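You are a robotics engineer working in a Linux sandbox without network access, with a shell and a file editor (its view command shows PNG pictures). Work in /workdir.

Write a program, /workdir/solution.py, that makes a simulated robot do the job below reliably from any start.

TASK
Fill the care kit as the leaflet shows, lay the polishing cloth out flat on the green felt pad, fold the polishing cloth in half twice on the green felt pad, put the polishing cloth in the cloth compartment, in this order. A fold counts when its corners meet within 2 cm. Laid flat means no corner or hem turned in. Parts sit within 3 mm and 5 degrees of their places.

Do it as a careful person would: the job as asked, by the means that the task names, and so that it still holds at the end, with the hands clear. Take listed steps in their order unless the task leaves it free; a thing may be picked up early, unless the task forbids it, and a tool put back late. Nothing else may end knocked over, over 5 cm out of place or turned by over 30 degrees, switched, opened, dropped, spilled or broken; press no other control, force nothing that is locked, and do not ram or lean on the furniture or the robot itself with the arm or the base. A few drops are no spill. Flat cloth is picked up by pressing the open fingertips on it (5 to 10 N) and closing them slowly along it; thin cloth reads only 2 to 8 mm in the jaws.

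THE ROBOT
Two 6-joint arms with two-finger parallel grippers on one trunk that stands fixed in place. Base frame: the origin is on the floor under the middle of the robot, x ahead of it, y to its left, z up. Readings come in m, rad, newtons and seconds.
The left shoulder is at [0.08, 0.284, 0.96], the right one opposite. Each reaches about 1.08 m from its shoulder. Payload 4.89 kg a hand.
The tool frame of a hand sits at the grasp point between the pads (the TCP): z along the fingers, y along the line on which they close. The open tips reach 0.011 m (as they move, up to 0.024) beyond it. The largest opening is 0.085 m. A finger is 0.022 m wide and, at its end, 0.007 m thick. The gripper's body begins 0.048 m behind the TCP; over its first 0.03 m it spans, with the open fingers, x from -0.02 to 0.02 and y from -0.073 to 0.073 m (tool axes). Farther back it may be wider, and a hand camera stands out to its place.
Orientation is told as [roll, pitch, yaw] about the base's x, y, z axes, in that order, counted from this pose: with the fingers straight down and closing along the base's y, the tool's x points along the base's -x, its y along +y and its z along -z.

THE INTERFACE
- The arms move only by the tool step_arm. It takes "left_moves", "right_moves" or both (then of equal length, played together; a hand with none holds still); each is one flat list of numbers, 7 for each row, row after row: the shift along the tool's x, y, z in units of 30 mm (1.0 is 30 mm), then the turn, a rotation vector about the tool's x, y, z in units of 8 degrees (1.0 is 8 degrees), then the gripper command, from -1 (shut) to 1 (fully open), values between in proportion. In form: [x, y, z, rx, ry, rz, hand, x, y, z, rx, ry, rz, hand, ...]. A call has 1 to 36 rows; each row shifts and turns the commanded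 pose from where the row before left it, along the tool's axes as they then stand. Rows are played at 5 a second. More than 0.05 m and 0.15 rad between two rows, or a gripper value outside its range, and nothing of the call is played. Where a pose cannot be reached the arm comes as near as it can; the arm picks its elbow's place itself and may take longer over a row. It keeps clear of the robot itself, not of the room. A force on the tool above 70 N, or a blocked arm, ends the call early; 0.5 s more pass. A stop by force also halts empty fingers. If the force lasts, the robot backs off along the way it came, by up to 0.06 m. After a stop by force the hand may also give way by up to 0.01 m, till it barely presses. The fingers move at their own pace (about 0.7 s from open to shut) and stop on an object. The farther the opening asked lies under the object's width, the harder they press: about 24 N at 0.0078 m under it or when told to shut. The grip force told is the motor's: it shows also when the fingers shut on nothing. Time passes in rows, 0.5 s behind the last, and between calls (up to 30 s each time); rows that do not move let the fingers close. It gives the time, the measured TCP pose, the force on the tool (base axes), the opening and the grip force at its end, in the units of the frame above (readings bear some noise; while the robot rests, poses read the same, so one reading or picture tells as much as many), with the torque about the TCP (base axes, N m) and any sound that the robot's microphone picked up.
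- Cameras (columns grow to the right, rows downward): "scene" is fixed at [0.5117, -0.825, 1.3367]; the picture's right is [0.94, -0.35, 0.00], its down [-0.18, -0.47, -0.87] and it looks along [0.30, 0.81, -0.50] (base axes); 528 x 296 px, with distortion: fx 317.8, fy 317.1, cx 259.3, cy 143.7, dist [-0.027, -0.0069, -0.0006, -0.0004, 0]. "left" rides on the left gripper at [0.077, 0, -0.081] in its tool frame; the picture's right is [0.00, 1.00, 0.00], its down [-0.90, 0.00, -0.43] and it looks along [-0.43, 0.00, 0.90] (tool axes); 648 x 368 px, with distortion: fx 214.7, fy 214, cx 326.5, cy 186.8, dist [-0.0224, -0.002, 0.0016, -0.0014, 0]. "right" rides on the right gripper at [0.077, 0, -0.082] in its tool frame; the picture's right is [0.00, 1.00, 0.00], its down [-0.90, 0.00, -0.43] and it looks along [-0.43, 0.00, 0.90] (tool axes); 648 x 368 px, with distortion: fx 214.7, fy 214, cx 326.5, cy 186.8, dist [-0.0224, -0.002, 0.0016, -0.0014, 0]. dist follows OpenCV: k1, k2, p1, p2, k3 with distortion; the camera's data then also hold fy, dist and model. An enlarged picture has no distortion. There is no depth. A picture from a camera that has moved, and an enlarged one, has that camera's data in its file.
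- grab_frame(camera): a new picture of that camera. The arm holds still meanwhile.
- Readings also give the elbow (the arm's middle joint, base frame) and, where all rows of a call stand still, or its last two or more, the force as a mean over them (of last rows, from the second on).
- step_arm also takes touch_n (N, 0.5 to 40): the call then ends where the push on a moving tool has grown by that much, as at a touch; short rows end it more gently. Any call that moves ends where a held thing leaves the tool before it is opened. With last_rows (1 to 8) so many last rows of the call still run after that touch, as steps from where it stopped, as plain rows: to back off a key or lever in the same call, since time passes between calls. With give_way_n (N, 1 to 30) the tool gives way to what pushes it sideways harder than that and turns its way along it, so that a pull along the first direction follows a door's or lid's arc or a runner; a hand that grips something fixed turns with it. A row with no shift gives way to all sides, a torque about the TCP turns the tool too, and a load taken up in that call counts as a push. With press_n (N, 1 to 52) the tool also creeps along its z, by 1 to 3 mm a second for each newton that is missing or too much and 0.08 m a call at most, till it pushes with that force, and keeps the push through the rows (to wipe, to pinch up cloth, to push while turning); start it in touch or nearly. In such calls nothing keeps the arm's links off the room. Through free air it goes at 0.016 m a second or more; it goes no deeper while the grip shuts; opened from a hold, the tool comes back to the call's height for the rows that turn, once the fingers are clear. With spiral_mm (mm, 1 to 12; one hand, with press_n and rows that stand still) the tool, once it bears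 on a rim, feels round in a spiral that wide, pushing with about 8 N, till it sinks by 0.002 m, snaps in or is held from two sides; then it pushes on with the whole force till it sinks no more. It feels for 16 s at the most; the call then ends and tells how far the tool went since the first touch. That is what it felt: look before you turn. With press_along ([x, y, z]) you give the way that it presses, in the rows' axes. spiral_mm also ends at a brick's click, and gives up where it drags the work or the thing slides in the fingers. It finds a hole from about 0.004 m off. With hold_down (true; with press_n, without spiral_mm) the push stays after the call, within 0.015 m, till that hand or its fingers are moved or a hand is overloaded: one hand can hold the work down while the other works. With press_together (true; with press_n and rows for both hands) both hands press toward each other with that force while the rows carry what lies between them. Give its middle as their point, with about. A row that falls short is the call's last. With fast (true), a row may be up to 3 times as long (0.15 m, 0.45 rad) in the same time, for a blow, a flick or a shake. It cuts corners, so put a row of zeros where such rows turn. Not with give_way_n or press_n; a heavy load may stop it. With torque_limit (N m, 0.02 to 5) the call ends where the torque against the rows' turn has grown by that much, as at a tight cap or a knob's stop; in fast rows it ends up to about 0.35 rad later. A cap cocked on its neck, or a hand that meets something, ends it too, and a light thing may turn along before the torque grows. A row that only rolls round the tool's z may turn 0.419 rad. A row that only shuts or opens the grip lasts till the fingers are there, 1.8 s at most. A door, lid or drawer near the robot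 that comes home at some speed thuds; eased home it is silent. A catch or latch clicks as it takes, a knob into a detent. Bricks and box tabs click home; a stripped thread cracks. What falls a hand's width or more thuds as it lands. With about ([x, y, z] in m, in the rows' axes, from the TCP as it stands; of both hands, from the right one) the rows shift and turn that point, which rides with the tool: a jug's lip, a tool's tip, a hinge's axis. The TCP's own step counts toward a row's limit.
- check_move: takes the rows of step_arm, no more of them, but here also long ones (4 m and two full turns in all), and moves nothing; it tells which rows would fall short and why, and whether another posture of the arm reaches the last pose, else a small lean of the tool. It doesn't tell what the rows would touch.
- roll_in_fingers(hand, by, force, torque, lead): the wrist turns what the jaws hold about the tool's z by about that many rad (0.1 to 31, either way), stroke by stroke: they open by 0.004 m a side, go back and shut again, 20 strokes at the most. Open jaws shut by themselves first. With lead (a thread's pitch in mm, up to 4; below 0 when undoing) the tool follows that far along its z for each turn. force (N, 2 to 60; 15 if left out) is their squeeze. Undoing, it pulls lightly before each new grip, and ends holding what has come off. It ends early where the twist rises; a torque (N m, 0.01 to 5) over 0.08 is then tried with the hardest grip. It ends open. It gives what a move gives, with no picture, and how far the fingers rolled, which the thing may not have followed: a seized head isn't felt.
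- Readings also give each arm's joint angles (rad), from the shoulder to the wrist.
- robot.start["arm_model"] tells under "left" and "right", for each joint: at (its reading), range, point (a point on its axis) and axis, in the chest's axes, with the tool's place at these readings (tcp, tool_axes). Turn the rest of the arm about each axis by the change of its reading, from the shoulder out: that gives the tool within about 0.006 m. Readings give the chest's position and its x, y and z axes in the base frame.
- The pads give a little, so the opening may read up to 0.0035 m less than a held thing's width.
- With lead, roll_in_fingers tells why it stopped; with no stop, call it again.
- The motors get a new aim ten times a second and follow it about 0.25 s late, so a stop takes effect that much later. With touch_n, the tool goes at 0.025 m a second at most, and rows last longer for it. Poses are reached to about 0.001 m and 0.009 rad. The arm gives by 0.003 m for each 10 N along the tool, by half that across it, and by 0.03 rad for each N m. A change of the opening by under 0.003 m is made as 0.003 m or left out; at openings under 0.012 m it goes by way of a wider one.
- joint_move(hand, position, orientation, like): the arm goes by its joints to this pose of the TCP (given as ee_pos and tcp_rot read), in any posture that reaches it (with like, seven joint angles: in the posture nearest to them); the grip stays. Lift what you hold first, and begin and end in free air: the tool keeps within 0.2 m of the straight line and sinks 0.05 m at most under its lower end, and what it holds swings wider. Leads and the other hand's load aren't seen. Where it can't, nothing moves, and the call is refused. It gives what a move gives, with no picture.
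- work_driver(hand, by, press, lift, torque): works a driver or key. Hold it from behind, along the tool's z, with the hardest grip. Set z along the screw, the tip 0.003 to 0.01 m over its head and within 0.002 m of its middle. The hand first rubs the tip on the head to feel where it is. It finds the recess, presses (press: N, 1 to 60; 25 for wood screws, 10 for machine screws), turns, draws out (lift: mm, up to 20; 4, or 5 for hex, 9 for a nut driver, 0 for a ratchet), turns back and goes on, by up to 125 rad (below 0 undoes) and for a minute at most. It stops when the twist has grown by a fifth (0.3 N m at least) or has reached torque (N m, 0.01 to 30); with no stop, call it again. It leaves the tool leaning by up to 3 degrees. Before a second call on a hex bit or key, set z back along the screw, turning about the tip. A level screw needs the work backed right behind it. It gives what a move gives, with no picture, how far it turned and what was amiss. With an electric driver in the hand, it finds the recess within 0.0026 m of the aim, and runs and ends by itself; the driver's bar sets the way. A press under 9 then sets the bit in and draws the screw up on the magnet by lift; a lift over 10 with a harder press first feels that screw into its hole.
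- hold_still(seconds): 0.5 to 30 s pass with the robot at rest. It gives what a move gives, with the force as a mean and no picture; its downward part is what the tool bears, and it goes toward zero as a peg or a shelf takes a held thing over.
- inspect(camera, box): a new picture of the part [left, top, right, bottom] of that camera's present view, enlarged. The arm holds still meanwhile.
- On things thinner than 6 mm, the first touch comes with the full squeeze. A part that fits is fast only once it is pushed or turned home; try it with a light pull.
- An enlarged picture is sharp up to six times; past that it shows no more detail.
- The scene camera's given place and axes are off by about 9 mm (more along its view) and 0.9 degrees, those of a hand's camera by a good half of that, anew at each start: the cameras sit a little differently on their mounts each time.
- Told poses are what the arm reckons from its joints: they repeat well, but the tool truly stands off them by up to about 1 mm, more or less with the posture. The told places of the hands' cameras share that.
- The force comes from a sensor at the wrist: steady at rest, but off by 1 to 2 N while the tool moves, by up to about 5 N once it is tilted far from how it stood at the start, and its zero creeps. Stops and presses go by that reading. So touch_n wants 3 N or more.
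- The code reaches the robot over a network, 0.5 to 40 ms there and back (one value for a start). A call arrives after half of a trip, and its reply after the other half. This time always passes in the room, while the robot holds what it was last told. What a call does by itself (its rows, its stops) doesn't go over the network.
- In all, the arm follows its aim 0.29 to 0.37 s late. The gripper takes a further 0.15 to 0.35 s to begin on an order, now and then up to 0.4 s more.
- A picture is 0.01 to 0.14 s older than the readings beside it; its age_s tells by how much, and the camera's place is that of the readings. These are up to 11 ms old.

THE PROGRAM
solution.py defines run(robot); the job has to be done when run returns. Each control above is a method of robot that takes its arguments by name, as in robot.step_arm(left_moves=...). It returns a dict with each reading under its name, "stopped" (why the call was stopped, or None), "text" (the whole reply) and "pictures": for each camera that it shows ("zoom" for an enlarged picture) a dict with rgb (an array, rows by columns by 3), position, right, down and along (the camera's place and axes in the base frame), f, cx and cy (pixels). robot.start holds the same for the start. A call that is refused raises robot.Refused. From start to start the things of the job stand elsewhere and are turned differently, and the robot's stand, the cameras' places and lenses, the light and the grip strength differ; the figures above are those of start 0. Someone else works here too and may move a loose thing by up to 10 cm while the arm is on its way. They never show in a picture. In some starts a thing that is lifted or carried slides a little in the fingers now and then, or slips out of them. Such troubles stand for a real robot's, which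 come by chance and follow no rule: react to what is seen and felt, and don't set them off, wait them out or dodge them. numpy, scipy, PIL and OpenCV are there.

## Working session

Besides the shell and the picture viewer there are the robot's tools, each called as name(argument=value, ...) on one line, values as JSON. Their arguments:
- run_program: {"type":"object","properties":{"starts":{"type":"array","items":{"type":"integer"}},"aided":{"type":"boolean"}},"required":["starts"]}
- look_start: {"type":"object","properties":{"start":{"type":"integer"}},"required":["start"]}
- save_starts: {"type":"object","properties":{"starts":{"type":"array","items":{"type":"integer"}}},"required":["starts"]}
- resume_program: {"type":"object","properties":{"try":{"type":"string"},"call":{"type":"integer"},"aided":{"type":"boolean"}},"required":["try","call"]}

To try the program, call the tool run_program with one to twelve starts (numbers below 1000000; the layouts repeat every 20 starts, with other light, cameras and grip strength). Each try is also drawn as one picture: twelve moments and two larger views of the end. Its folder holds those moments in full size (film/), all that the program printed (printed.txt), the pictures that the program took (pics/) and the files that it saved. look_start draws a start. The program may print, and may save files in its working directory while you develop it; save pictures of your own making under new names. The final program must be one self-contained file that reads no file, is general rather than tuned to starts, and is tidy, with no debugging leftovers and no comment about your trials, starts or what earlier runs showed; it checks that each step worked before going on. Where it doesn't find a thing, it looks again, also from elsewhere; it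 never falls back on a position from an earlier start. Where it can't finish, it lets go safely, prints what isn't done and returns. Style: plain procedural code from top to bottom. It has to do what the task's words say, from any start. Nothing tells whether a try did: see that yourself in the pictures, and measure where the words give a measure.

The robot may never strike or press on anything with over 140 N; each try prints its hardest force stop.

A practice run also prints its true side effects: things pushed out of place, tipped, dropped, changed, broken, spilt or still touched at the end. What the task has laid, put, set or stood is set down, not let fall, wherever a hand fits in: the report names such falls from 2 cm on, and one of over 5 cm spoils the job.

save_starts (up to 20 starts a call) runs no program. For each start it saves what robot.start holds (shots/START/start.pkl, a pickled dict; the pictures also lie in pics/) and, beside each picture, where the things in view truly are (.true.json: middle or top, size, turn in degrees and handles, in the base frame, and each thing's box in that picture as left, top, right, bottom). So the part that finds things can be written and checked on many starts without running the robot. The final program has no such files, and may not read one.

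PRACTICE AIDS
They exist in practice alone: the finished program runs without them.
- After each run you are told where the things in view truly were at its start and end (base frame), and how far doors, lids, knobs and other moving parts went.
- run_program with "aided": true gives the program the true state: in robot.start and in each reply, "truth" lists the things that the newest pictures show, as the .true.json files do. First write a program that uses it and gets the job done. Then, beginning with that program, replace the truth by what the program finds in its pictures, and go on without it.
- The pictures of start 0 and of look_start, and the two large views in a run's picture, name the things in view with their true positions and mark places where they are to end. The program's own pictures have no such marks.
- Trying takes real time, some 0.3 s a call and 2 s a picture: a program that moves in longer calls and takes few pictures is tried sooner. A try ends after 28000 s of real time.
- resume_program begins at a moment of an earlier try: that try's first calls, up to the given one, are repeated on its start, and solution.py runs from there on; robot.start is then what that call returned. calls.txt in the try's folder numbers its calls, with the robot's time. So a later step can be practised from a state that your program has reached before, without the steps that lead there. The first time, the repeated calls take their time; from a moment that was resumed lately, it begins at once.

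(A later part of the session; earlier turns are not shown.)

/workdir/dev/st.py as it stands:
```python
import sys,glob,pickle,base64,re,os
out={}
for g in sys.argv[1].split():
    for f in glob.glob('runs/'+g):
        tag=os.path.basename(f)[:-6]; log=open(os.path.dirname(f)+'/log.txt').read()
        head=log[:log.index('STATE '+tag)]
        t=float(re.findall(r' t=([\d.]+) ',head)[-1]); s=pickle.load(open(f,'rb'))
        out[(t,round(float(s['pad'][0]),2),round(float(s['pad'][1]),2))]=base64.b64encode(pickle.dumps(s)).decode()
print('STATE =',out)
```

run_program(starts=[41,43,44,45,46,48], aided=true)

```text
start 41: the program ran to its end; ended at 192 s after 90 calls; force stops 0; side effects: none; picture: runs/053_start41/film.png
truly, at the start (base frame, m): cork block middle [0.743, -0.076, 0.755], turned -88.0 degrees; wax tin middle [0.747, -0.001, 0.756], turned 93.0 degrees; wax brush middle [0.668, -0.162, 0.77], turned -174.0 degrees; oil bottle middle [0.734, -0.317, 0.786], turned 154.0 degrees; yellow wax stick middle [0.839, -0.391, 0.771], turned 150.0 degrees; red wax stick middle [0.675, -0.275, 0.771], turned -86.0 degrees; black wax stick middle [0.673, -0.094, 0.771], turned -63.0 degrees; polishing cloth middle [0.89, 0.503, 0.758], its own corners [[0.814, 0.563, 0.756], [0.79, 0.495, 0.749], [0.984, 0.458, 0.741], [0.955, 0.592, 0.741]], 27% lying open; green felt pad top [0.845, 0.215, 0.743], turned -90.0 degrees; cloth compartment top [0.912, -0.1, 0.746], turned -90.0 degrees
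truly, at the end (base frame, m): cork block middle [0.743, -0.076, 0.755], turned -88.0 degrees; wax tin middle [0.747, -0.001, 0.756], turned 93.0 degrees; wax brush middle [0.668, -0.162, 0.77], turned -174.0 degrees; oil bottle middle [0.734, -0.317, 0.786], turned 154.0 degrees; yellow wax stick middle [0.839, -0.391, 0.771], turned 150.0 degrees; red wax stick middle [0.675, -0.275, 0.771], turned -86.0 degrees; black wax stick middle [0.673, -0.094, 0.771], turned -63.0 degrees; polishing cloth middle [0.836, 0.124, 0.746], its own corners [[0.905, 0.196, 0.744], [0.907, 0.192, 0.744], [0.895, 0.197, 0.747], [0.906, 0.195, 0.747]], 26% lying open; green felt pad top [0.845, 0.215, 0.743], turned -90.0 degrees; cloth compartment top [0.909, -0.072, 0.746], turned -90.0 degrees; care kit tray middle [0.909, -0.142, 0.757], turned -90.0 degrees; leaflet middle [1.179, -0.189, 0.873], turned -91.0 degrees
(0.75, 0.99) [292, 293, 294, 294, 413, 417]
fold1 True
[[-1, 4, 4], [-5, 1, 2], [-290, -6, -21], 'max', 6] True
[[-2, 4, 0], [9, -1, 0], [-4, 2, 3], 'max', 11] True
side failed
['pinched [0.002, 0.002]', 'lack 0.0076', 'lack -0.0003', 'neat [0.2686, 0.1513] 0.973', 'bite [0.0203, 0.0176]', 'hem [0.002, 0.002]', 'neat [0.1483, 0.1482] 0.978', 'side 0.002']
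191.8 509

start 43: the program ran to its end; ended at 187 s after 86 calls; force stops 0; side effects: none; picture: runs/053_start43/film.png
truly, at the start (base frame, m): cork block middle [0.653, -0.134, 0.755], turned -90.0 degrees; wax tin middle [0.653, -0.056, 0.756], turned 169.0 degrees; wax brush middle [0.694, -0.377, 0.77], turned 8.0 degrees; oil bottle middle [0.668, -0.221, 0.786], turned -110.0 degrees; yellow wax stick middle [0.636, -0.363, 0.771], turned -131.0 degrees; red wax stick middle [0.735, -0.537, 0.771], turned -172.0 degrees; black wax stick middle [0.673, -0.459, 0.771], turned -133.0 degrees; polishing cloth middle [0.787, 0.511, 0.757], its own corners [[0.694, 0.546, 0.741], [0.695, 0.467, 0.749], [0.872, 0.515, 0.741], [0.86, 0.607, 0.743]], 28% lying open; green felt pad top [0.795, 0.165, 0.743], turned -90.0 degrees; cloth compartment top [0.862, -0.15, 0.746], turned -90.0 degrees; care kit tray middle [0.862, -0.22, 0.757], turned -90.0 degrees
truly, at the end (base frame, m): cork block middle [0.653, -0.134, 0.755], turned -90.0 degrees; wax tin middle [0.653, -0.056, 0.756], turned 169.0 degrees; wax brush middle [0.694, -0.377, 0.77], turned 8.0 degrees; red wax stick middle [0.735, -0.537, 0.771], turned -172.0 degrees; polishing cloth middle [0.864, -0.119, 0.758], its own corners [[0.908, -0.005, 0.744], [0.908, -0.011, 0.747], [0.936, -0.099, 0.748], [0.931, -0.089, 0.747]], 33% lying open; green felt pad top [0.795, 0.165, 0.743], turned -90.0 degrees; cloth compartment top [0.862, -0.15, 0.746], turned -90.0 degrees; care kit tray middle [0.862, -0.22, 0.757], turned -90.0 degrees; leaflet middle [1.102, -0.262, 0.873], turned -83.0 degrees
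(0.752, 0.99) [290, 292, 295, 296, 413, 416]
fold1 True
[[-2, 8, 0], [-5, -1, 5], [-290, 0, -18], 'max', 8] True
[[0, 5, 0], [8, -4, -2], [-2, 0, 2], 'max', 9] True
[[0, 6, -3], [-5, 10, -1], [26, -86, 2], 'max', 98] [59.0, 99.0, 1.0]
['pinched [0.0021, 0.0021]', 'lack 0.0077', 'lack 0.0002', 'neat [0.2674, 0.1511] 0.979', 'bite [0.0214, 0.0186]', 'hem [0.0021, 0.0021]', 'neat [0.1496, 0.1489] 0.972', 'side 0.0028']
187.3 534

start 44: the program ran to its end; ended at 195 s after 87 calls; force stops 0; side effects: none; picture: runs/053_start44/film.png
truly, at the start (base frame, m): cork block middle [0.689, -0.104, 0.755], turned -93.0 degrees; wax tin middle [0.712, -0.344, 0.756], turned 77.0 degrees; wax brush middle [0.627, -0.329, 0.77], turned -93.0 degrees; oil bottle middle [0.614, -0.265, 0.786], turned -2.0 degrees; yellow wax stick middle [0.714, -0.506, 0.771], turned -4.0 degrees; red wax stick middle [0.717, -0.262, 0.771], turned 30.0 degrees; black wax stick middle [0.898, -0.501, 0.771], turned -16.0 degrees; polishing cloth middle [0.872, 0.437, 0.757], its own corners [[0.802, 0.449, 0.741], [0.786, 0.382, 0.749], [0.955, 0.456, 0.741], [0.882, 0.538, 0.741]], 25% lying open; green felt pad top [0.795, 0.115, 0.743], turned -90.0 degrees; cloth compartment top [0.862, -0.2, 0.746], turned -90.0 degrees; care kit tray middle [0.862, -0.27, 0.757], turned -90.0 degrees
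truly, at the end (base frame, m): cork block middle [0.689, -0.104, 0.755], turned -93.0 degrees; wax tin middle [0.712, -0.344, 0.756], turned 77.0 degrees; wax brush middle [0.627, -0.329, 0.77], turned -93.0 degrees; oil bottle middle [0.614, -0.265, 0.786], turned -2.0 degrees; yellow wax stick middle [0.714, -0.506, 0.771], turned -4.0 degrees; red wax stick middle [0.717, -0.262, 0.771], turned 30.0 degrees; black wax stick middle [0.898, -0.501, 0.771], turned -16.0 degrees; polishing cloth middle [0.854, -0.166, 0.76], its own corners [[0.872, -0.047, 0.744], [0.857, -0.049, 0.744], [0.938, -0.149, 0.747], [0.927, -0.136, 0.747]], 30% lying open; green felt pad top [0.795, 0.115, 0.743], turned -90.0 degrees; cloth compartment top [0.862, -0.2, 0.746], turned -90.0 degrees; care kit tray middle [0.862, -0.27, 0.757], turned -90.0 degrees; leaflet middle [1.121, -0.298, 0.873], turned -79.0 degrees
(0.751, 0.99) [291, 293, 294, 296, 414, 416]
fold1 True
[[-3, 3, 1], [-4, -1, 5], [-292, -5, -18], 'max', 6] True
[[-3, 2, 1], [5, -2, -1], [-2, -1, 2], 'max', 7] True
[[15, 2, 0], [-11, 13, 0], [68, -94, 3], 'max', 129] [35.0, 106.0, 1.0]
['pinched [0.0021, 0.0021]', 'lack 0.0059', 'lack -0.0004', 'neat [0.2686, 0.1512] 0.972', 'bite [0.0195, 0.0174]', 'hem [0.0021, 0.0021]', 'neat [0.1493, 0.1496] 0.97', 'side 0.0028']
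194.7 546

start 45: the program ran to its end; ended at 191 s after 90 calls; force stops 0; side effects: none; picture: runs/053_start45/film.png
truly, at the start (base frame, m): cork block middle [0.66, -0.166, 0.755], turned 94.0 degrees; wax tin middle [0.7, -0.092, 0.756], turned -87.0 degrees; wax brush middle [0.716, -0.259, 0.77], turned -115.0 degrees; oil bottle middle [0.668, -0.332, 0.786], turned 10.0 degrees; yellow wax stick middle [0.65, -0.481, 0.771], turned 3.0 degrees; red wax stick middle [0.663, -0.244, 0.771], turned 84.0 degrees; black wax stick middle [0.647, -0.393, 0.771], turned 97.0 degrees; polishing cloth middle [0.795, 0.476, 0.756], its own corners [[0.686, 0.485, 0.741], [0.709, 0.412, 0.75], [0.871, 0.496, 0.741], [0.841, 0.581, 0.741]], 29% lying open; green felt pad top [0.795, 0.115, 0.743], turned -90.0 degrees; cloth compartment top [0.862, -0.2, 0.746], turned -90.0 degrees; care kit tray middle [0.862, -0.27, 0.757], turned -90.0 degrees
truly, at the end (base frame, m): cork block middle [0.66, -0.166, 0.755], turned 94.0 degrees; wax tin middle [0.7, -0.092, 0.756], turned -87.0 degrees; wax brush middle [0.716, -0.259, 0.77], turned -115.0 degrees; oil bottle middle [0.668, -0.332, 0.786], turned 10.0 degrees; yellow wax stick middle [0.65, -0.481, 0.771], turned 3.0 degrees; red wax stick middle [0.663, -0.244, 0.771], turned 84.0 degrees; black wax stick middle [0.647, -0.393, 0.771], turned 97.0 degrees; polishing cloth middle [0.786, 0.114, 0.746], its own corners [[0.854, 0.184, 0.745], [0.857, 0.18, 0.744], [0.849, 0.184, 0.747], [0.857, 0.183, 0.746]], 26% lying open; green felt pad top [0.795, 0.115, 0.743], turned -90.0 degrees; cloth compartment top [0.862, -0.2, 0.746], turned -90.0 degrees; care kit tray middle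 [0.862, -0.27, 0.757], turned -90.0 degrees
(0.754, 0.98) [291, 292, 293, 293, 412, 414]
fold1 True
[[-3, 6, 1], [-4, 0, 3], [-290, -5, -18], 'max', 7] True
[[-3, 4, 1], [8, -2, -1], [-4, 2, 2], 'max', 11] True
side failed
['pinched [0.002, 0.002]', 'lack 0.0076', 'lack 0.0006', 'neat [0.2686, 0.1509] 0.977', 'bite [0.0219, 0.0171]', 'hem [0.002, 0.002]', 'neat [0.1481, 0.1488] 0.981', 'side 0.002']
190.5 512

start 46: the program ran to its end; ended at 191 s after 86 calls; force stops 0; side effects: none; picture: runs/053_start46/film.png
truly, at the start (base frame, m): cork block middle [0.671, -0.163, 0.755], turned -71.0 degrees; wax tin middle [0.676, -0.055, 0.756], turned -82.0 degrees; wax brush middle [0.715, -0.524, 0.77], turned -51.0 degrees; oil bottle middle [0.717, -0.283, 0.786], turned 118.0 degrees; yellow wax stick middle [0.636, -0.459, 0.771], turned 116.0 degrees; red wax stick middle [0.653, -0.281, 0.771], turned -88.0 degrees; black wax stick middle [0.652, -0.358, 0.771], turned -99.0 degrees; polishing cloth middle [0.813, 0.548, 0.755], its own corners [[0.731, 0.549, 0.741], [0.729, 0.48, 0.75], [0.919, 0.574, 0.741], [0.802, 0.639, 0.741]], 29% lying open; green felt pad top [0.795, 0.165, 0.743], turned -90.0 degrees; cloth compartment top [0.862, -0.15, 0.746], turned -90.0 degrees; care kit tray middle [0.862, -0.22, 0.757], turned -90.0 degrees
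truly, at the end (base frame, m): cork block middle [0.671, -0.163, 0.755], turned -71.0 degrees; wax tin middle [0.676, -0.055, 0.756], turned -82.0 degrees; wax brush middle [0.715, -0.524, 0.77], turned -51.0 degrees; oil bottle middle [0.717, -0.283, 0.786], turned 118.0 degrees; yellow wax stick middle [0.636, -0.459, 0.771], turned 116.0 degrees; red wax stick middle [0.653, -0.281, 0.771], turned -88.0 degrees; black wax stick middle [0.652, -0.358, 0.771], turned -99.0 degrees; polishing cloth middle [0.789, 0.11, 0.746], its own corners [[0.855, 0.183, 0.745], [0.856, 0.181, 0.744], [0.853, 0.179, 0.747], [0.862, 0.176, 0.747]], 27% lying open; green felt pad top [0.795, 0.165, 0.743], turned -90.0 degrees; cloth compartment top [0.862, -0.15, 0.746], turned -90.0 degrees; care kit tray middle [0.862, -0.22, 0.757], turned -90.0 degrees; leaflet middle [1.165, -0.204, 0.873], turned -92.0 degrees
(0.751, 0.99) [290, 292, 294, 296, 412, 416]
fold1 True
[[0, 4, 1], [-4, 0, 3], [-288, -5, -20], 'max', 5] True
[[-1, 5, 1], [11, -4, 0], [1, -2, 2], 'max', 12] True
side failed
['pinched [0.0019, 0.0019]', 'lack 0.0059', 'lack 0.0002', 'neat [0.2675, 0.1513] 0.976', 'bite [0.0212, 0.0177]', 'hem [0.0019, 0.0019]', 'neat [0.1481, 0.1504] 0.973', 'side 0.0019']
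190.5 497

start 48: the program ran to its end; ended at 191 s after 87 calls; force stops 0; side effects: none; picture: runs/053_start48/film.png
truly, at the start (base frame, m): cork block middle [0.735, -0.18, 0.755], turned 99.0 degrees; wax tin middle [0.702, -0.076, 0.756], turned 173.0 degrees; wax brush middle [0.838, -0.513, 0.77], turned -90.0 degrees; oil bottle middle [0.725, -0.264, 0.786], turned 82.0 degrees; yellow wax stick middle [0.784, -0.277, 0.771], turned -104.0 degrees; red wax stick middle [0.683, -0.375, 0.771], turned 87.0 degrees; black wax stick middle [0.84, -0.419, 0.771], turned 63.0 degrees; polishing cloth middle [0.831, 0.504, 0.756], its own corners [[0.73, 0.5, 0.741], [0.766, 0.43, 0.749], [0.912, 0.546, 0.741], [0.797, 0.59, 0.741]], 26% lying open; green felt pad top [0.845, 0.165, 0.743], turned -90.0 degrees; cloth compartment top [0.912, -0.15, 0.746], turned -90.0 degrees; care kit tray middle [0.912, -0.22, 0.757], turned -90.0 degrees
truly, at the end (base frame, m): cork block middle [0.735, -0.18, 0.755], turned 99.0 degrees; wax tin middle [0.702, -0.076, 0.756], turned 173.0 degrees; wax brush middle [0.838, -0.513, 0.77], turned -90.0 degrees; oil bottle middle [0.725, -0.264, 0.786], turned 82.0 degrees; yellow wax stick middle [0.784, -0.277, 0.771], turned -104.0 degrees; red wax stick middle [0.683, -0.375, 0.771], turned 87.0 degrees; black wax stick middle [0.84, -0.419, 0.771], turned 63.0 degrees; polishing cloth middle [0.904, -0.159, 0.751], its own corners [[0.983, -0.095, 0.748], [0.974, -0.086, 0.747], [0.839, -0.141, 0.754], [0.982, -0.09, 0.748]], 25% lying open; green felt pad top [0.845, 0.165, 0.743], turned -90.0 degrees; cloth compartment top [0.912, -0.15, 0.746], turned -90.0 degrees; care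 kit tray middle [0.912, -0.22, 0.757], turned -90.0 degrees; leaflet middle [1.137, -0.088, 0.873], turned -92.0 degrees
(0.753, 0.98) [288, 293, 294, 294, 412, 415]
fold1 True
[[7, -14, 4], [-16, -3, 18], [-278, 12, -27], 'max', 24] True
[[6, -10, 2], [136, 63, -7], [-70, -24, 4], 'max', 150] True
[[9, -9, 1], [143, 51, -6], [-68, -25, 4], 'max', 152] [32.0, 47.0, 4.0]
['pinched [0.0021, 0.0049]', 'lack 0.0133', 'lack -0.0019', 'neat [0.2669, 0.1531] 0.916', 'bite [0.028, 0.028]', 'hem [0.0091, 0.0024]', 'neat [0.1519, 0.1533] 0.925', 'side 0.0038']
191.2 551
```

```bash
cd /workdir; ls; wc -l src/* dev/*.py; cat mk.sh; cat src/00_head.py src/10_motion.py
```

```text
__pycache__
dev
mk.sh
mont.py
pics
runs
shots
solution.py
src
stack.py
start0
tab.py
v
    47 src/00_head.py
   152 src/10_motion.py
   265 src/20_vision.py
   210 src/30_find.py
    97 src/35_survey.py
   196 src/40_kit.py
   205 src/50_spread.py
   210 src/60_fold.py
   223 dev/base.py
    23 dev/d1.py
    92 dev/dbg.py
    18 dev/e1.py
    14 dev/e10.py
    22 dev/e11.py
    15 dev/e12.py
     7 dev/e13.py
    21 dev/e14.py
    16 dev/e15.py
    23 dev/e16.py
    20 dev/e17.py
    18 dev/e18.py
     9 dev/e19.py
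    25 dev/e2.py
    16 dev/e20.py
    14 dev/e21.py
    16 dev/e22.py
    18 dev/e23.py
    17 dev/e3.py
    27 dev/e4.py
    24 dev/e5.py
    15 dev/e6.py
    17 dev/e7.py
    16 dev/e8.py
    17 dev/e9.py
   167 dev/fold_flip_v1.py
    15 dev/kin.py
    12 dev/m1.py
    15 dev/m4.py
    12 dev/mm.py
     9 dev/mp.py
    21 dev/off.py
    17 dev/r_chk.py
    16 dev/r_cloth.py
    24 dev/r_draws.py
     8 dev/r_f.py
     3 dev/r_kit.py
    18 dev/r_p.py
     3 dev/r_spread.py
    14 dev/r_w.py
     9 dev/st.py
    19 dev/t1.py
     9 dev/t10.py
    10 dev/t11.py
    48 dev/t2.py
    21 dev/t3.py
    19 dev/t4.py
    21 dev/t5.py
    17 dev/t6.py
    19 dev/t7.py
    13 dev/t7b.py
    15 dev/t8.py
    18 dev/t9.py
    10 dev/vis.py
  2727 total
#!/bin/bash
cd /workdir; cat src/*.py dev/dbg.py > solution.py; [ -n "$2" ] && python3 dev/st.py "$2" >> solution.py; cat dev/$1.py >> solution.py; python3 -m py_compile solution.py
"""Fill the care kit, lay the polishing cloth flat, fold it twice and put it in its compartment."""
import cv2
import numpy as np
from scipy import ndimage
from scipy.spatial import ConvexHull
from scipy.spatial.transform import Rotation

HANDS = ("left", "right")
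UP = np.array([0.0, 0.0, 1.0])
QUARTER = np.pi / 2

# What the robot knows at the moment: last readings, grip commands, camera corrections, things found.
S = {}


def vec(*values):
    return np.array(values, float)


def unit(v):
    return v / (np.linalg.norm(v) + 1e-12)


def heading(angle):
    return vec(np.cos(angle), np.sin(angle), 0)


def bearing(v):
    return float(np.arctan2(v[1], v[0]))


def wrap(angle, period=2 * np.pi):
    return (angle + period / 2) % period - period / 2


def turn(angle):
    return Rotation.from_rotvec([0, 0, angle]).as_matrix()


def at_height(p, z):
    return vec(p[0], p[1], z)


def apart(a, b):
    return float(np.hypot(a[0] - b[0], a[1] - b[1]))


# ---------------------------------------------------------------- moving the arms
#
# A pose is [x, y, z, yaw, lean x, lean y]: the place of the shut fingertips, the turn of the hand
# about its fingers, and the way in which the fingers are tipped from straight down (rad).

FINGERS_DOWN = np.diag([-1.0, 1.0, -1.0])
TIP = 0.023
WIDEST = 0.085
LONGEST_STRETCH = 0.80


def pose(tip, yaw=0.0, lean=(0.0, 0.0)):
    return vec(tip[0], tip[1], tip[2], yaw, lean[0], lean[1])


def shifted(q, by):
    return q + np.r_[by, 0, 0, 0]


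def tool_axes(q):
    return Rotation.from_rotvec([q[5], -q[4], 0]).as_matrix() @ turn(q[3]) @ FINGERS_DOWN


def tip_shortfall(width):
    """How far open fingertips stay behind the place of shut ones."""
    return 0.013 * (width / WIDEST) ** 2.7


def finger_boxes(width):
    """One finger and its half of the gripper's body, as boxes in the tool's axes, from the shut tip."""
    end, half = -tip_shortfall(width), width / 2
    return [((-0.011, half, end - 0.012), (0.011, half + 0.008, end)),
            ((-0.011, half, end - 0.039), (0.011, half + 0.013, end - 0.012)),
            ((-0.014, half, end - 0.057), (0.014, half + 0.027, end - 0.036)),
            ((-0.020, 0.4 * half + 0.003, -0.087), (0.020, 0.5 * half + 0.053, end - 0.058)),
            ((-0.020, 0.0, -0.100), (0.020, 0.047, -0.071))]


def pose_of(tip, axes):
    lean = unit(axes[:2, 2]) * np.arccos(np.clip(-axes[2, 2], -1, 1))
    return pose(tip, bearing((tool_axes(pose(tip, 0, lean)) @ FINGERS_DOWN).T @ -axes[:, 0]), lean)


def here(hand):
    axes = Rotation.from_euler("xyz", S["now"][hand + "_tcp_rot"]).as_matrix() @ FINGERS_DOWN
    q = pose_of(vec(*S["now"][hand + "_ee_pos"]) + TIP * axes[:, 2], axes)
    outward = arm_plane(hand, q[:3] - 0.265 * axes[:, 2])
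    q[3] = outward + wrap(q[3] - outward)
    return q


def opening(hand):
    return S["now"][hand + "_width"]


def arm_plane(hand, wrist):
    """Bearing of the plane in which the arm bends when its wrist is at this point."""
    out = wrist - S["base"][hand]
    side = 0.134 if hand == "left" else -0.134
    return bearing(out) + np.arcsin(np.clip(side / np.hypot(out[0], out[1]), -1, 1))


def stretch(hand, q):
    """Distance that upper arm and forearm have to span for a pose."""
    along = tool_axes(q)[:, 2]
    wrist = q[:3] - 0.265 * along
    across = heading(arm_plane(hand, wrist) + QUARTER)
    span = wrist - 0.1 * unit(np.cross(along, across)) - S["base"][hand]
    return np.linalg.norm(span - across * (span @ across))


def reachable(hand, tip, yaw=0.0, lean=(0.0, 0.0)):
    """The pose, with the fingers tipped outward no more than the arm's reach demands."""
    outward = unit((tip - S["base"][hand])[:2])
    for extra in np.arange(0, 1.0, 0.02):
        q = pose(tip, yaw, np.add(lean, extra * outward))
        if stretch(hand, q) < LONGEST_STRETCH:
            break
    return q


def rows_between(a, b, count, width):
    rows = []
    points = [a + (b - a) * k / count for k in range(count + 1)]
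    for p, q in zip(points, points[1:]):
        was, will = tool_axes(p), tool_axes(q)
        shift = was.T @ (q[:3] - TIP * will[:, 2] - p[:3] + TIP * was[:, 2])
        spin = Rotation.from_matrix(was.T @ will).as_rotvec()
        grip = np.clip(2 * width / WIDEST - 1, -1, 1)
        rows.append([float(v) for v in (*shift / 0.03, *spin / np.radians(8), grip)])
    return rows


def follow(ways, step=0.04, widths=None, **options):
    """Play poses for one hand or, in step, for both. Returns whether the last ones were reached."""
    rows = {hand: [] for hand in ways}
    last = {hand: here(hand) for hand in ways}
    for k in range(len(next(iter(ways.values())))):
        count = 1
        for hand, way in ways.items():
            change = way[k] - last[hand]
            turning = abs(change[3]) + np.linalg.norm(change[4:])
            count = max(count, np.ceil(np.linalg.norm(change[:3]) / step), np.ceil(turning / 0.14))
        for hand, way in ways.items():
            if widths is not None:
                S["grip"][hand] = widths[k]
            rows[hand] += rows_between(last[hand], way[k], int(count), S["grip"][hand])
            last[hand] = way[k]
    for first in range(0, len(next(iter(rows.values()))), 36):
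        moves = {hand + "_moves": sum(rows[hand][first:first + 36], []) for hand in ways}
        S["now"] = S["robot"].step_arm(**moves, **options)
        if S["now"]["stopped"] or "reach" in S["now"]["text"] or "would meet" in S["now"]["text"]:
            break
    return not S["now"]["stopped"] and all(
        np.linalg.norm(here(hand)[:3] - last[hand][:3]) < 0.012 for hand in ways)


def move(hand, *way, step=0.04, width=None, **options):
    if width is not None:
        S["grip"][hand] = width
    return follow({hand: way}, step, **options)


def settle(hand, q):
    """Take out what the arm still lags behind a pose."""
    if np.linalg.norm(here(hand)[:3] - q[:3]) > 0.0014:
        move(hand, q)


def set_grip(hands, width):
    follow({hand: [here(hand)] * 2 for hand in hands}, widths=[width] * 2)


def touched():
    return "as was asked" in (S["now"]["stopped"] or "")


def begin(robot):
    start = robot.start
    chest = vec(*start["chest position"])
    S.clear()
    S.update(robot=robot, now=start, grey={}, mount={}, grip={}, base={}, camera={})
    for hand in HANDS:
        S["mount"][hand] = np.zeros(6)
        S["grip"][hand] = opening(hand)
        S["base"][hand] = chest + start["arm_model"][hand]["point"][0]
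        q, pic = here(hand), start["pictures"][hand]
        view = np.column_stack([pic["right"], pic["down"], pic["along"]])
        lens = {key: pic[key] for key in ("f", "fy", "cx", "cy", "dist") if key in pic}
        S["camera"][hand] = (tool_axes(q).T @ (pic["position"] - q[:3]), tool_axes(q).T @ view, lens, pic["rgb"].shape)
```

```bash
cd /workdir; cat src/50_spread.py
```

```text
# ---------------------------------------------------------------- laying the cloth out

SIDE = 0.294
CELL = 0.001
SNAG_FORCE = 6


def pad_top():
    return S["table"] + PAD_SIZE[2]


def cloth_points(pic, centre, half, z):
    """The cloth on the bench, as points a millimetre apart at the height z; none if it is not there."""
    plan = plan_view(without([pic], [tray_points(0.004)] + packed_shapes()), "cloth", centre, half, [z], CELL)
    cells = grid(centre, half, z, CELL)
    labels, _ = ndimage.label(ndimage.binary_closing((plan > 0.5) & (cells[..., 0] > S["edge"] + 0.002)))
    sizes = np.bincount(labels.ravel())
    sizes[0] = 0
    return cells[(sizes > max(0.4 * sizes.max(), 0.003 / CELL ** 2))[labels]]


def area(points):
    return len(points) * CELL ** 2


def farthest(points, way):
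    return points[(points @ way).argmax()]


def leftward(way):
    return np.cross(UP, way)


def corners_of(points):
    """The cloth's corners, anticlockwise from the far left one, and the width of the bluntest."""
    skew = wrap(np.radians(cv2.minAreaRect(points[:, :2].astype(np.float32) * 1000)[2]), QUARTER)
    corners, blunt = [], 0.0
    for k in range(4):
        way = heading(skew + (k + 0.5) * QUARTER)
        corners.append(farthest(points, way))
        blunt = max(blunt, np.ptp(points[(points - corners[-1]) @ way > -0.005] @ leftward(way)))
    return np.array(corners), blunt


def look_down(hand, spot, height, size):
    """An enlarged picture of a place from straight above it, with the fingers shut."""
    move(hand, reachable(hand, vec(spot[0] + 0.1 * (0.3 - height), spot[1], S["table"] + height)), step=0.048, width=0)
    return look(hand, spot, size)


def sight_cloth():
    """The cloth, wherever it lies on the bench."""
    for x, y in ((-0.05, 0.28), (-0.05, 0.0), (0.0, 0.5)):
        move("left", view_pose("left", S["pad"], x, y, 0.27), step=0.048, width=0)
        points = cloth_points(look("left"), here("left")[:3], 0.5, S["table"] + 0.01)
        if len(points):
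            return points
    raise Stuck("the cloth was not found")


def holds_cloth(hand):
    return 0.0007 < opening(hand) < 0.009


def grasp_tip(heap):
    """Take the raised corner of the heap by its faces, with the left hand."""
    outward, pitch = heading(np.radians(-139)), np.radians(38)
    near = farthest(heap, outward) - 0.04 * outward
    close = cloth_points(look_down("left", near, 0.14, 0.2), near, 0.12, S["table"] + 0.009)
    if not len(close):
        return False
    tip = farthest(close, outward)
    yaw = bearing(heap.mean(0) - tip) + 0.1
    spot = at_height(tip, S["table"] + 0.011 * np.sin(pitch) + 0.002) + 0.011 * heading(yaw)
    q = pose(spot, yaw, pitch * heading(yaw)[:2])
    back = shifted(q, -0.04 * heading(yaw) + 0.005 * UP)
    move("left", shifted(back, 0.06 * UP), back, width=0.028)
    move("left", q, step=0.01)
    set_grip(["left"], 0)
    return holds_cloth("left")


def corner_pose(spot, yaw, slant):
    """The left hand's pose with a corner in it; the slant lets the cloth's diagonal hang straight."""
    return reachable("left", spot, yaw, -slant * heading(yaw)[:2])


def hang_before_edge(y, yaw):
    """Lift the held cloth clear and let it down before the table's edge."""
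    x, low, high, start = S["edge"], S["table"] + 0.025, S["table"] + 0.38, here("left")
    lifted = 0.9 * at_height(start, S["table"] + 0.13) + 0.1 * vec(x, y, high)
    move("left", reachable("left", lifted, start[3], start[4:] / 2),
         pose(vec(x + 0.1, (start[1] + y) / 2, high), (start[3] + yaw) / 2),
         corner_pose(vec(x - 0.12, y, high), yaw, 0.8), corner_pose(vec(x - 0.12, y, low + 0.125), yaw, 0.8), step=0.035)
    move("left", corner_pose(vec(x - 0.035, y, low), yaw, 0.8), step=0.02)


def drag(way):
    """Draw the held cloth along a way. Where it catches on the table's edge, lift it free and go on."""
    for slope in (0.7, 1.0, 1.3, 1.5):
        if move("left", *way, step=0.005, touch_n=SNAG_FORCE) or not touched():
            break
        q = here("left")
        span = max(q[0] - S["edge"], 0.03)
        freeing = [shifted(q, vec(span * np.cos(a) - span, 0, span * np.sin(a))) for a in (0.5 * slope, slope)]
        move("left", shifted(q, vec(-0.012, 0, 0.005)), *freeing, step=0.02)
        move("left", shifted(freeing[1], 0.02 * vec(np.cos(slope), 0, np.sin(slope))), step=0.005, touch_n=SNAG_FORCE)
        move("left", freeing[0], shifted(q, vec(-0.012, 0, 0)), step=0.02)
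        way = [p for p in way if apart(p, way[-1]) < apart(q, way[-1])]
    return holds_cloth("left") and apart(here("left"), way[-1]) < 0.012


def wing_spans(axis):
    """How far the held cloth reaches to the right and to the left of the line along which it was drawn."""
    points = cloth_points(look("right"), S["pad"][:3] + (0, 0.08, 0), 0.36, pad_top())
    aside = (points - here("left")[:3]) @ leftward(heading(axis))
    return -aside.min(initial=0), aside.max(initial=0)


def draw_onto_pad(yaw):
    """Draw the held cloth over the table's edge, which opens it, and swing it round square onto the pad."""
    arc = [placed(S["pad"], vec(0.118, -0.118, PAD_SIZE[2] + 0.012))]
    for k in range(8):
        arc.insert(0, at_height(arc[0] - 0.036 * heading((k - 7.5) * np.pi / 32 - 0.87), S["table"] + 0.02))
    hang_before_edge(arc[0][1], yaw)
    straight = [corner_pose(vec(S["edge"] + 0.12, *arc[0][1:]), yaw, 0.8), corner_pose(arc[0], yaw, 0.5)]
    if not drag(straight) or min(wing_spans(0)) < 0.155:
        return False
    swing = [corner_pose(arc[k], yaw - k * np.pi / 32, 0.5 - 0.05 * k) for k in range(1, 9)]
    return drag(swing)


def let_go(hands, width=0.03):
    set_grip(hands, width)
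    follow({hand: [shifted(here(hand), 0.08 * UP - 0.015 * tool_axes(here(hand))[:, 2])] for hand in hands}, 0.03)


def lay_corner_down():
    q, ahead = here("left"), heading(-QUARTER / 2)
    low = shifted(q, 0.008 * ahead + (pad_top() + 0.008 - q[2]) * UP)
    way = [low, shifted(low, 0.016 * ahead + 0.005 * UP), shifted(low, 0.03 * ahead + 0.006 * UP),
           shifted(low, 0.02 * ahead + 0.08 * UP)]
    follow({"left": [reachable("left", p[:3], p[3], p[4:]) for p in way]}, 0.008, widths=[0, 0.032, 0.032, 0.032])
    stroke(q[:3] - 0.014 * ahead, 0.015 * ahead)


def stroke(spot, shift):
    """Press the shut fingertips on the cloth and slide it along with them."""
    hand = "left" if spot[1] > S["pad"][1] or spot[0] > S["pad"][0] else "right"
    if hand == "right":
        move("left", pose(vec(S["edge"] + 0.1, S["pad"][1] + 0.2, S["table"] + 0.28)), step=0.048)
    q = reachable(hand, at_height(spot, pad_top()) + shift + 0.02 * UP)
    q = shifted(q, -shift - 0.02 * UP)
    move(hand, reachable(hand, q[:3] + 0.1 * UP), shifted(q, 0.015 * UP), width=0)
    move(hand, shifted(q, -0.008 * UP), step=0.004, touch_n=3)
    q = shifted(here(hand), -0.0015 * UP)
    move(hand, q, shifted(q, shift), step=0.006)
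    move(hand, shifted(q, shift + 0.01 * UP), reachable(hand, q[:3] + shift + 0.1 * UP))
    if hand == "right":
        watch_pad()


def squared(corners):
    """Where the corners of the smooth cloth belong if its longer diagonal stays as it lies."""
    k = int(apart(corners[1], corners[3]) > apart(corners[0], corners[2]))
    middle, out = (corners[k] + corners[k + 2]) / 2, unit(corners[k] - corners[k + 2])
    return np.array([middle + SIDE / np.sqrt(2) * turn((j - k) * QUARTER) @ out for j in range(4)])


def on_pad(points, margin):
    return np.abs((points - S["pad"][:3]) @ turn(S["pad"][3]))[:, :2].max() < PAD_SIZE[0] / 2 + margin


def smoothed_corners():
    """Stroke the pleats out of the cloth. Returns its corners if it then lies flat on the pad, else None."""
    for strokes_left in (3, 2, 1, 0):
        points = cloth_points(look_down("left", S["pad"][:3], 0.3, 0.5), S["pad"][:3], 0.26, pad_top() + 0.001)
        if area(points) < 0.75 * SIDE ** 2:
            return None
        corners, blunt = corners_of(points)
        lacks = squared(corners) - corners
        slack = np.linalg.norm(lacks, axis=1)
        if slack.max() < (0.006 if strokes_left > 1 else 0.01):
            return corners if blunt < 0.022 and area(points) > 0.93 * SIDE ** 2 and on_pad(corners, 0.015) else None
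        for k in np.flatnonzero(slack > 0.005) if strokes_left else ():
            stroke(corners[k] + 0.03 * unit(points.mean(0) - corners[k]), lacks[k] + 0.002 * unit(lacks[k]))
    return None


def watch_pad():
    """Put the right hand where its camera sees the pad and the left arm has room."""
    move("right", pose(vec(S["edge"] + 0.02, S["pad"][1] - 0.22, S["table"] + 0.28), 0, (0, 0.35)), step=0.048, width=0)


def spread_cloth():
    watch_pad()
    if not grasp_tip(sight_cloth()):
        raise Stuck("no corner")
    for attempt in range(6):
        if draw_onto_pad(QUARTER if attempt % 2 else 0.2 - QUARTER):
            break
    lay_corner_down()
    return smoothed_corners()
```

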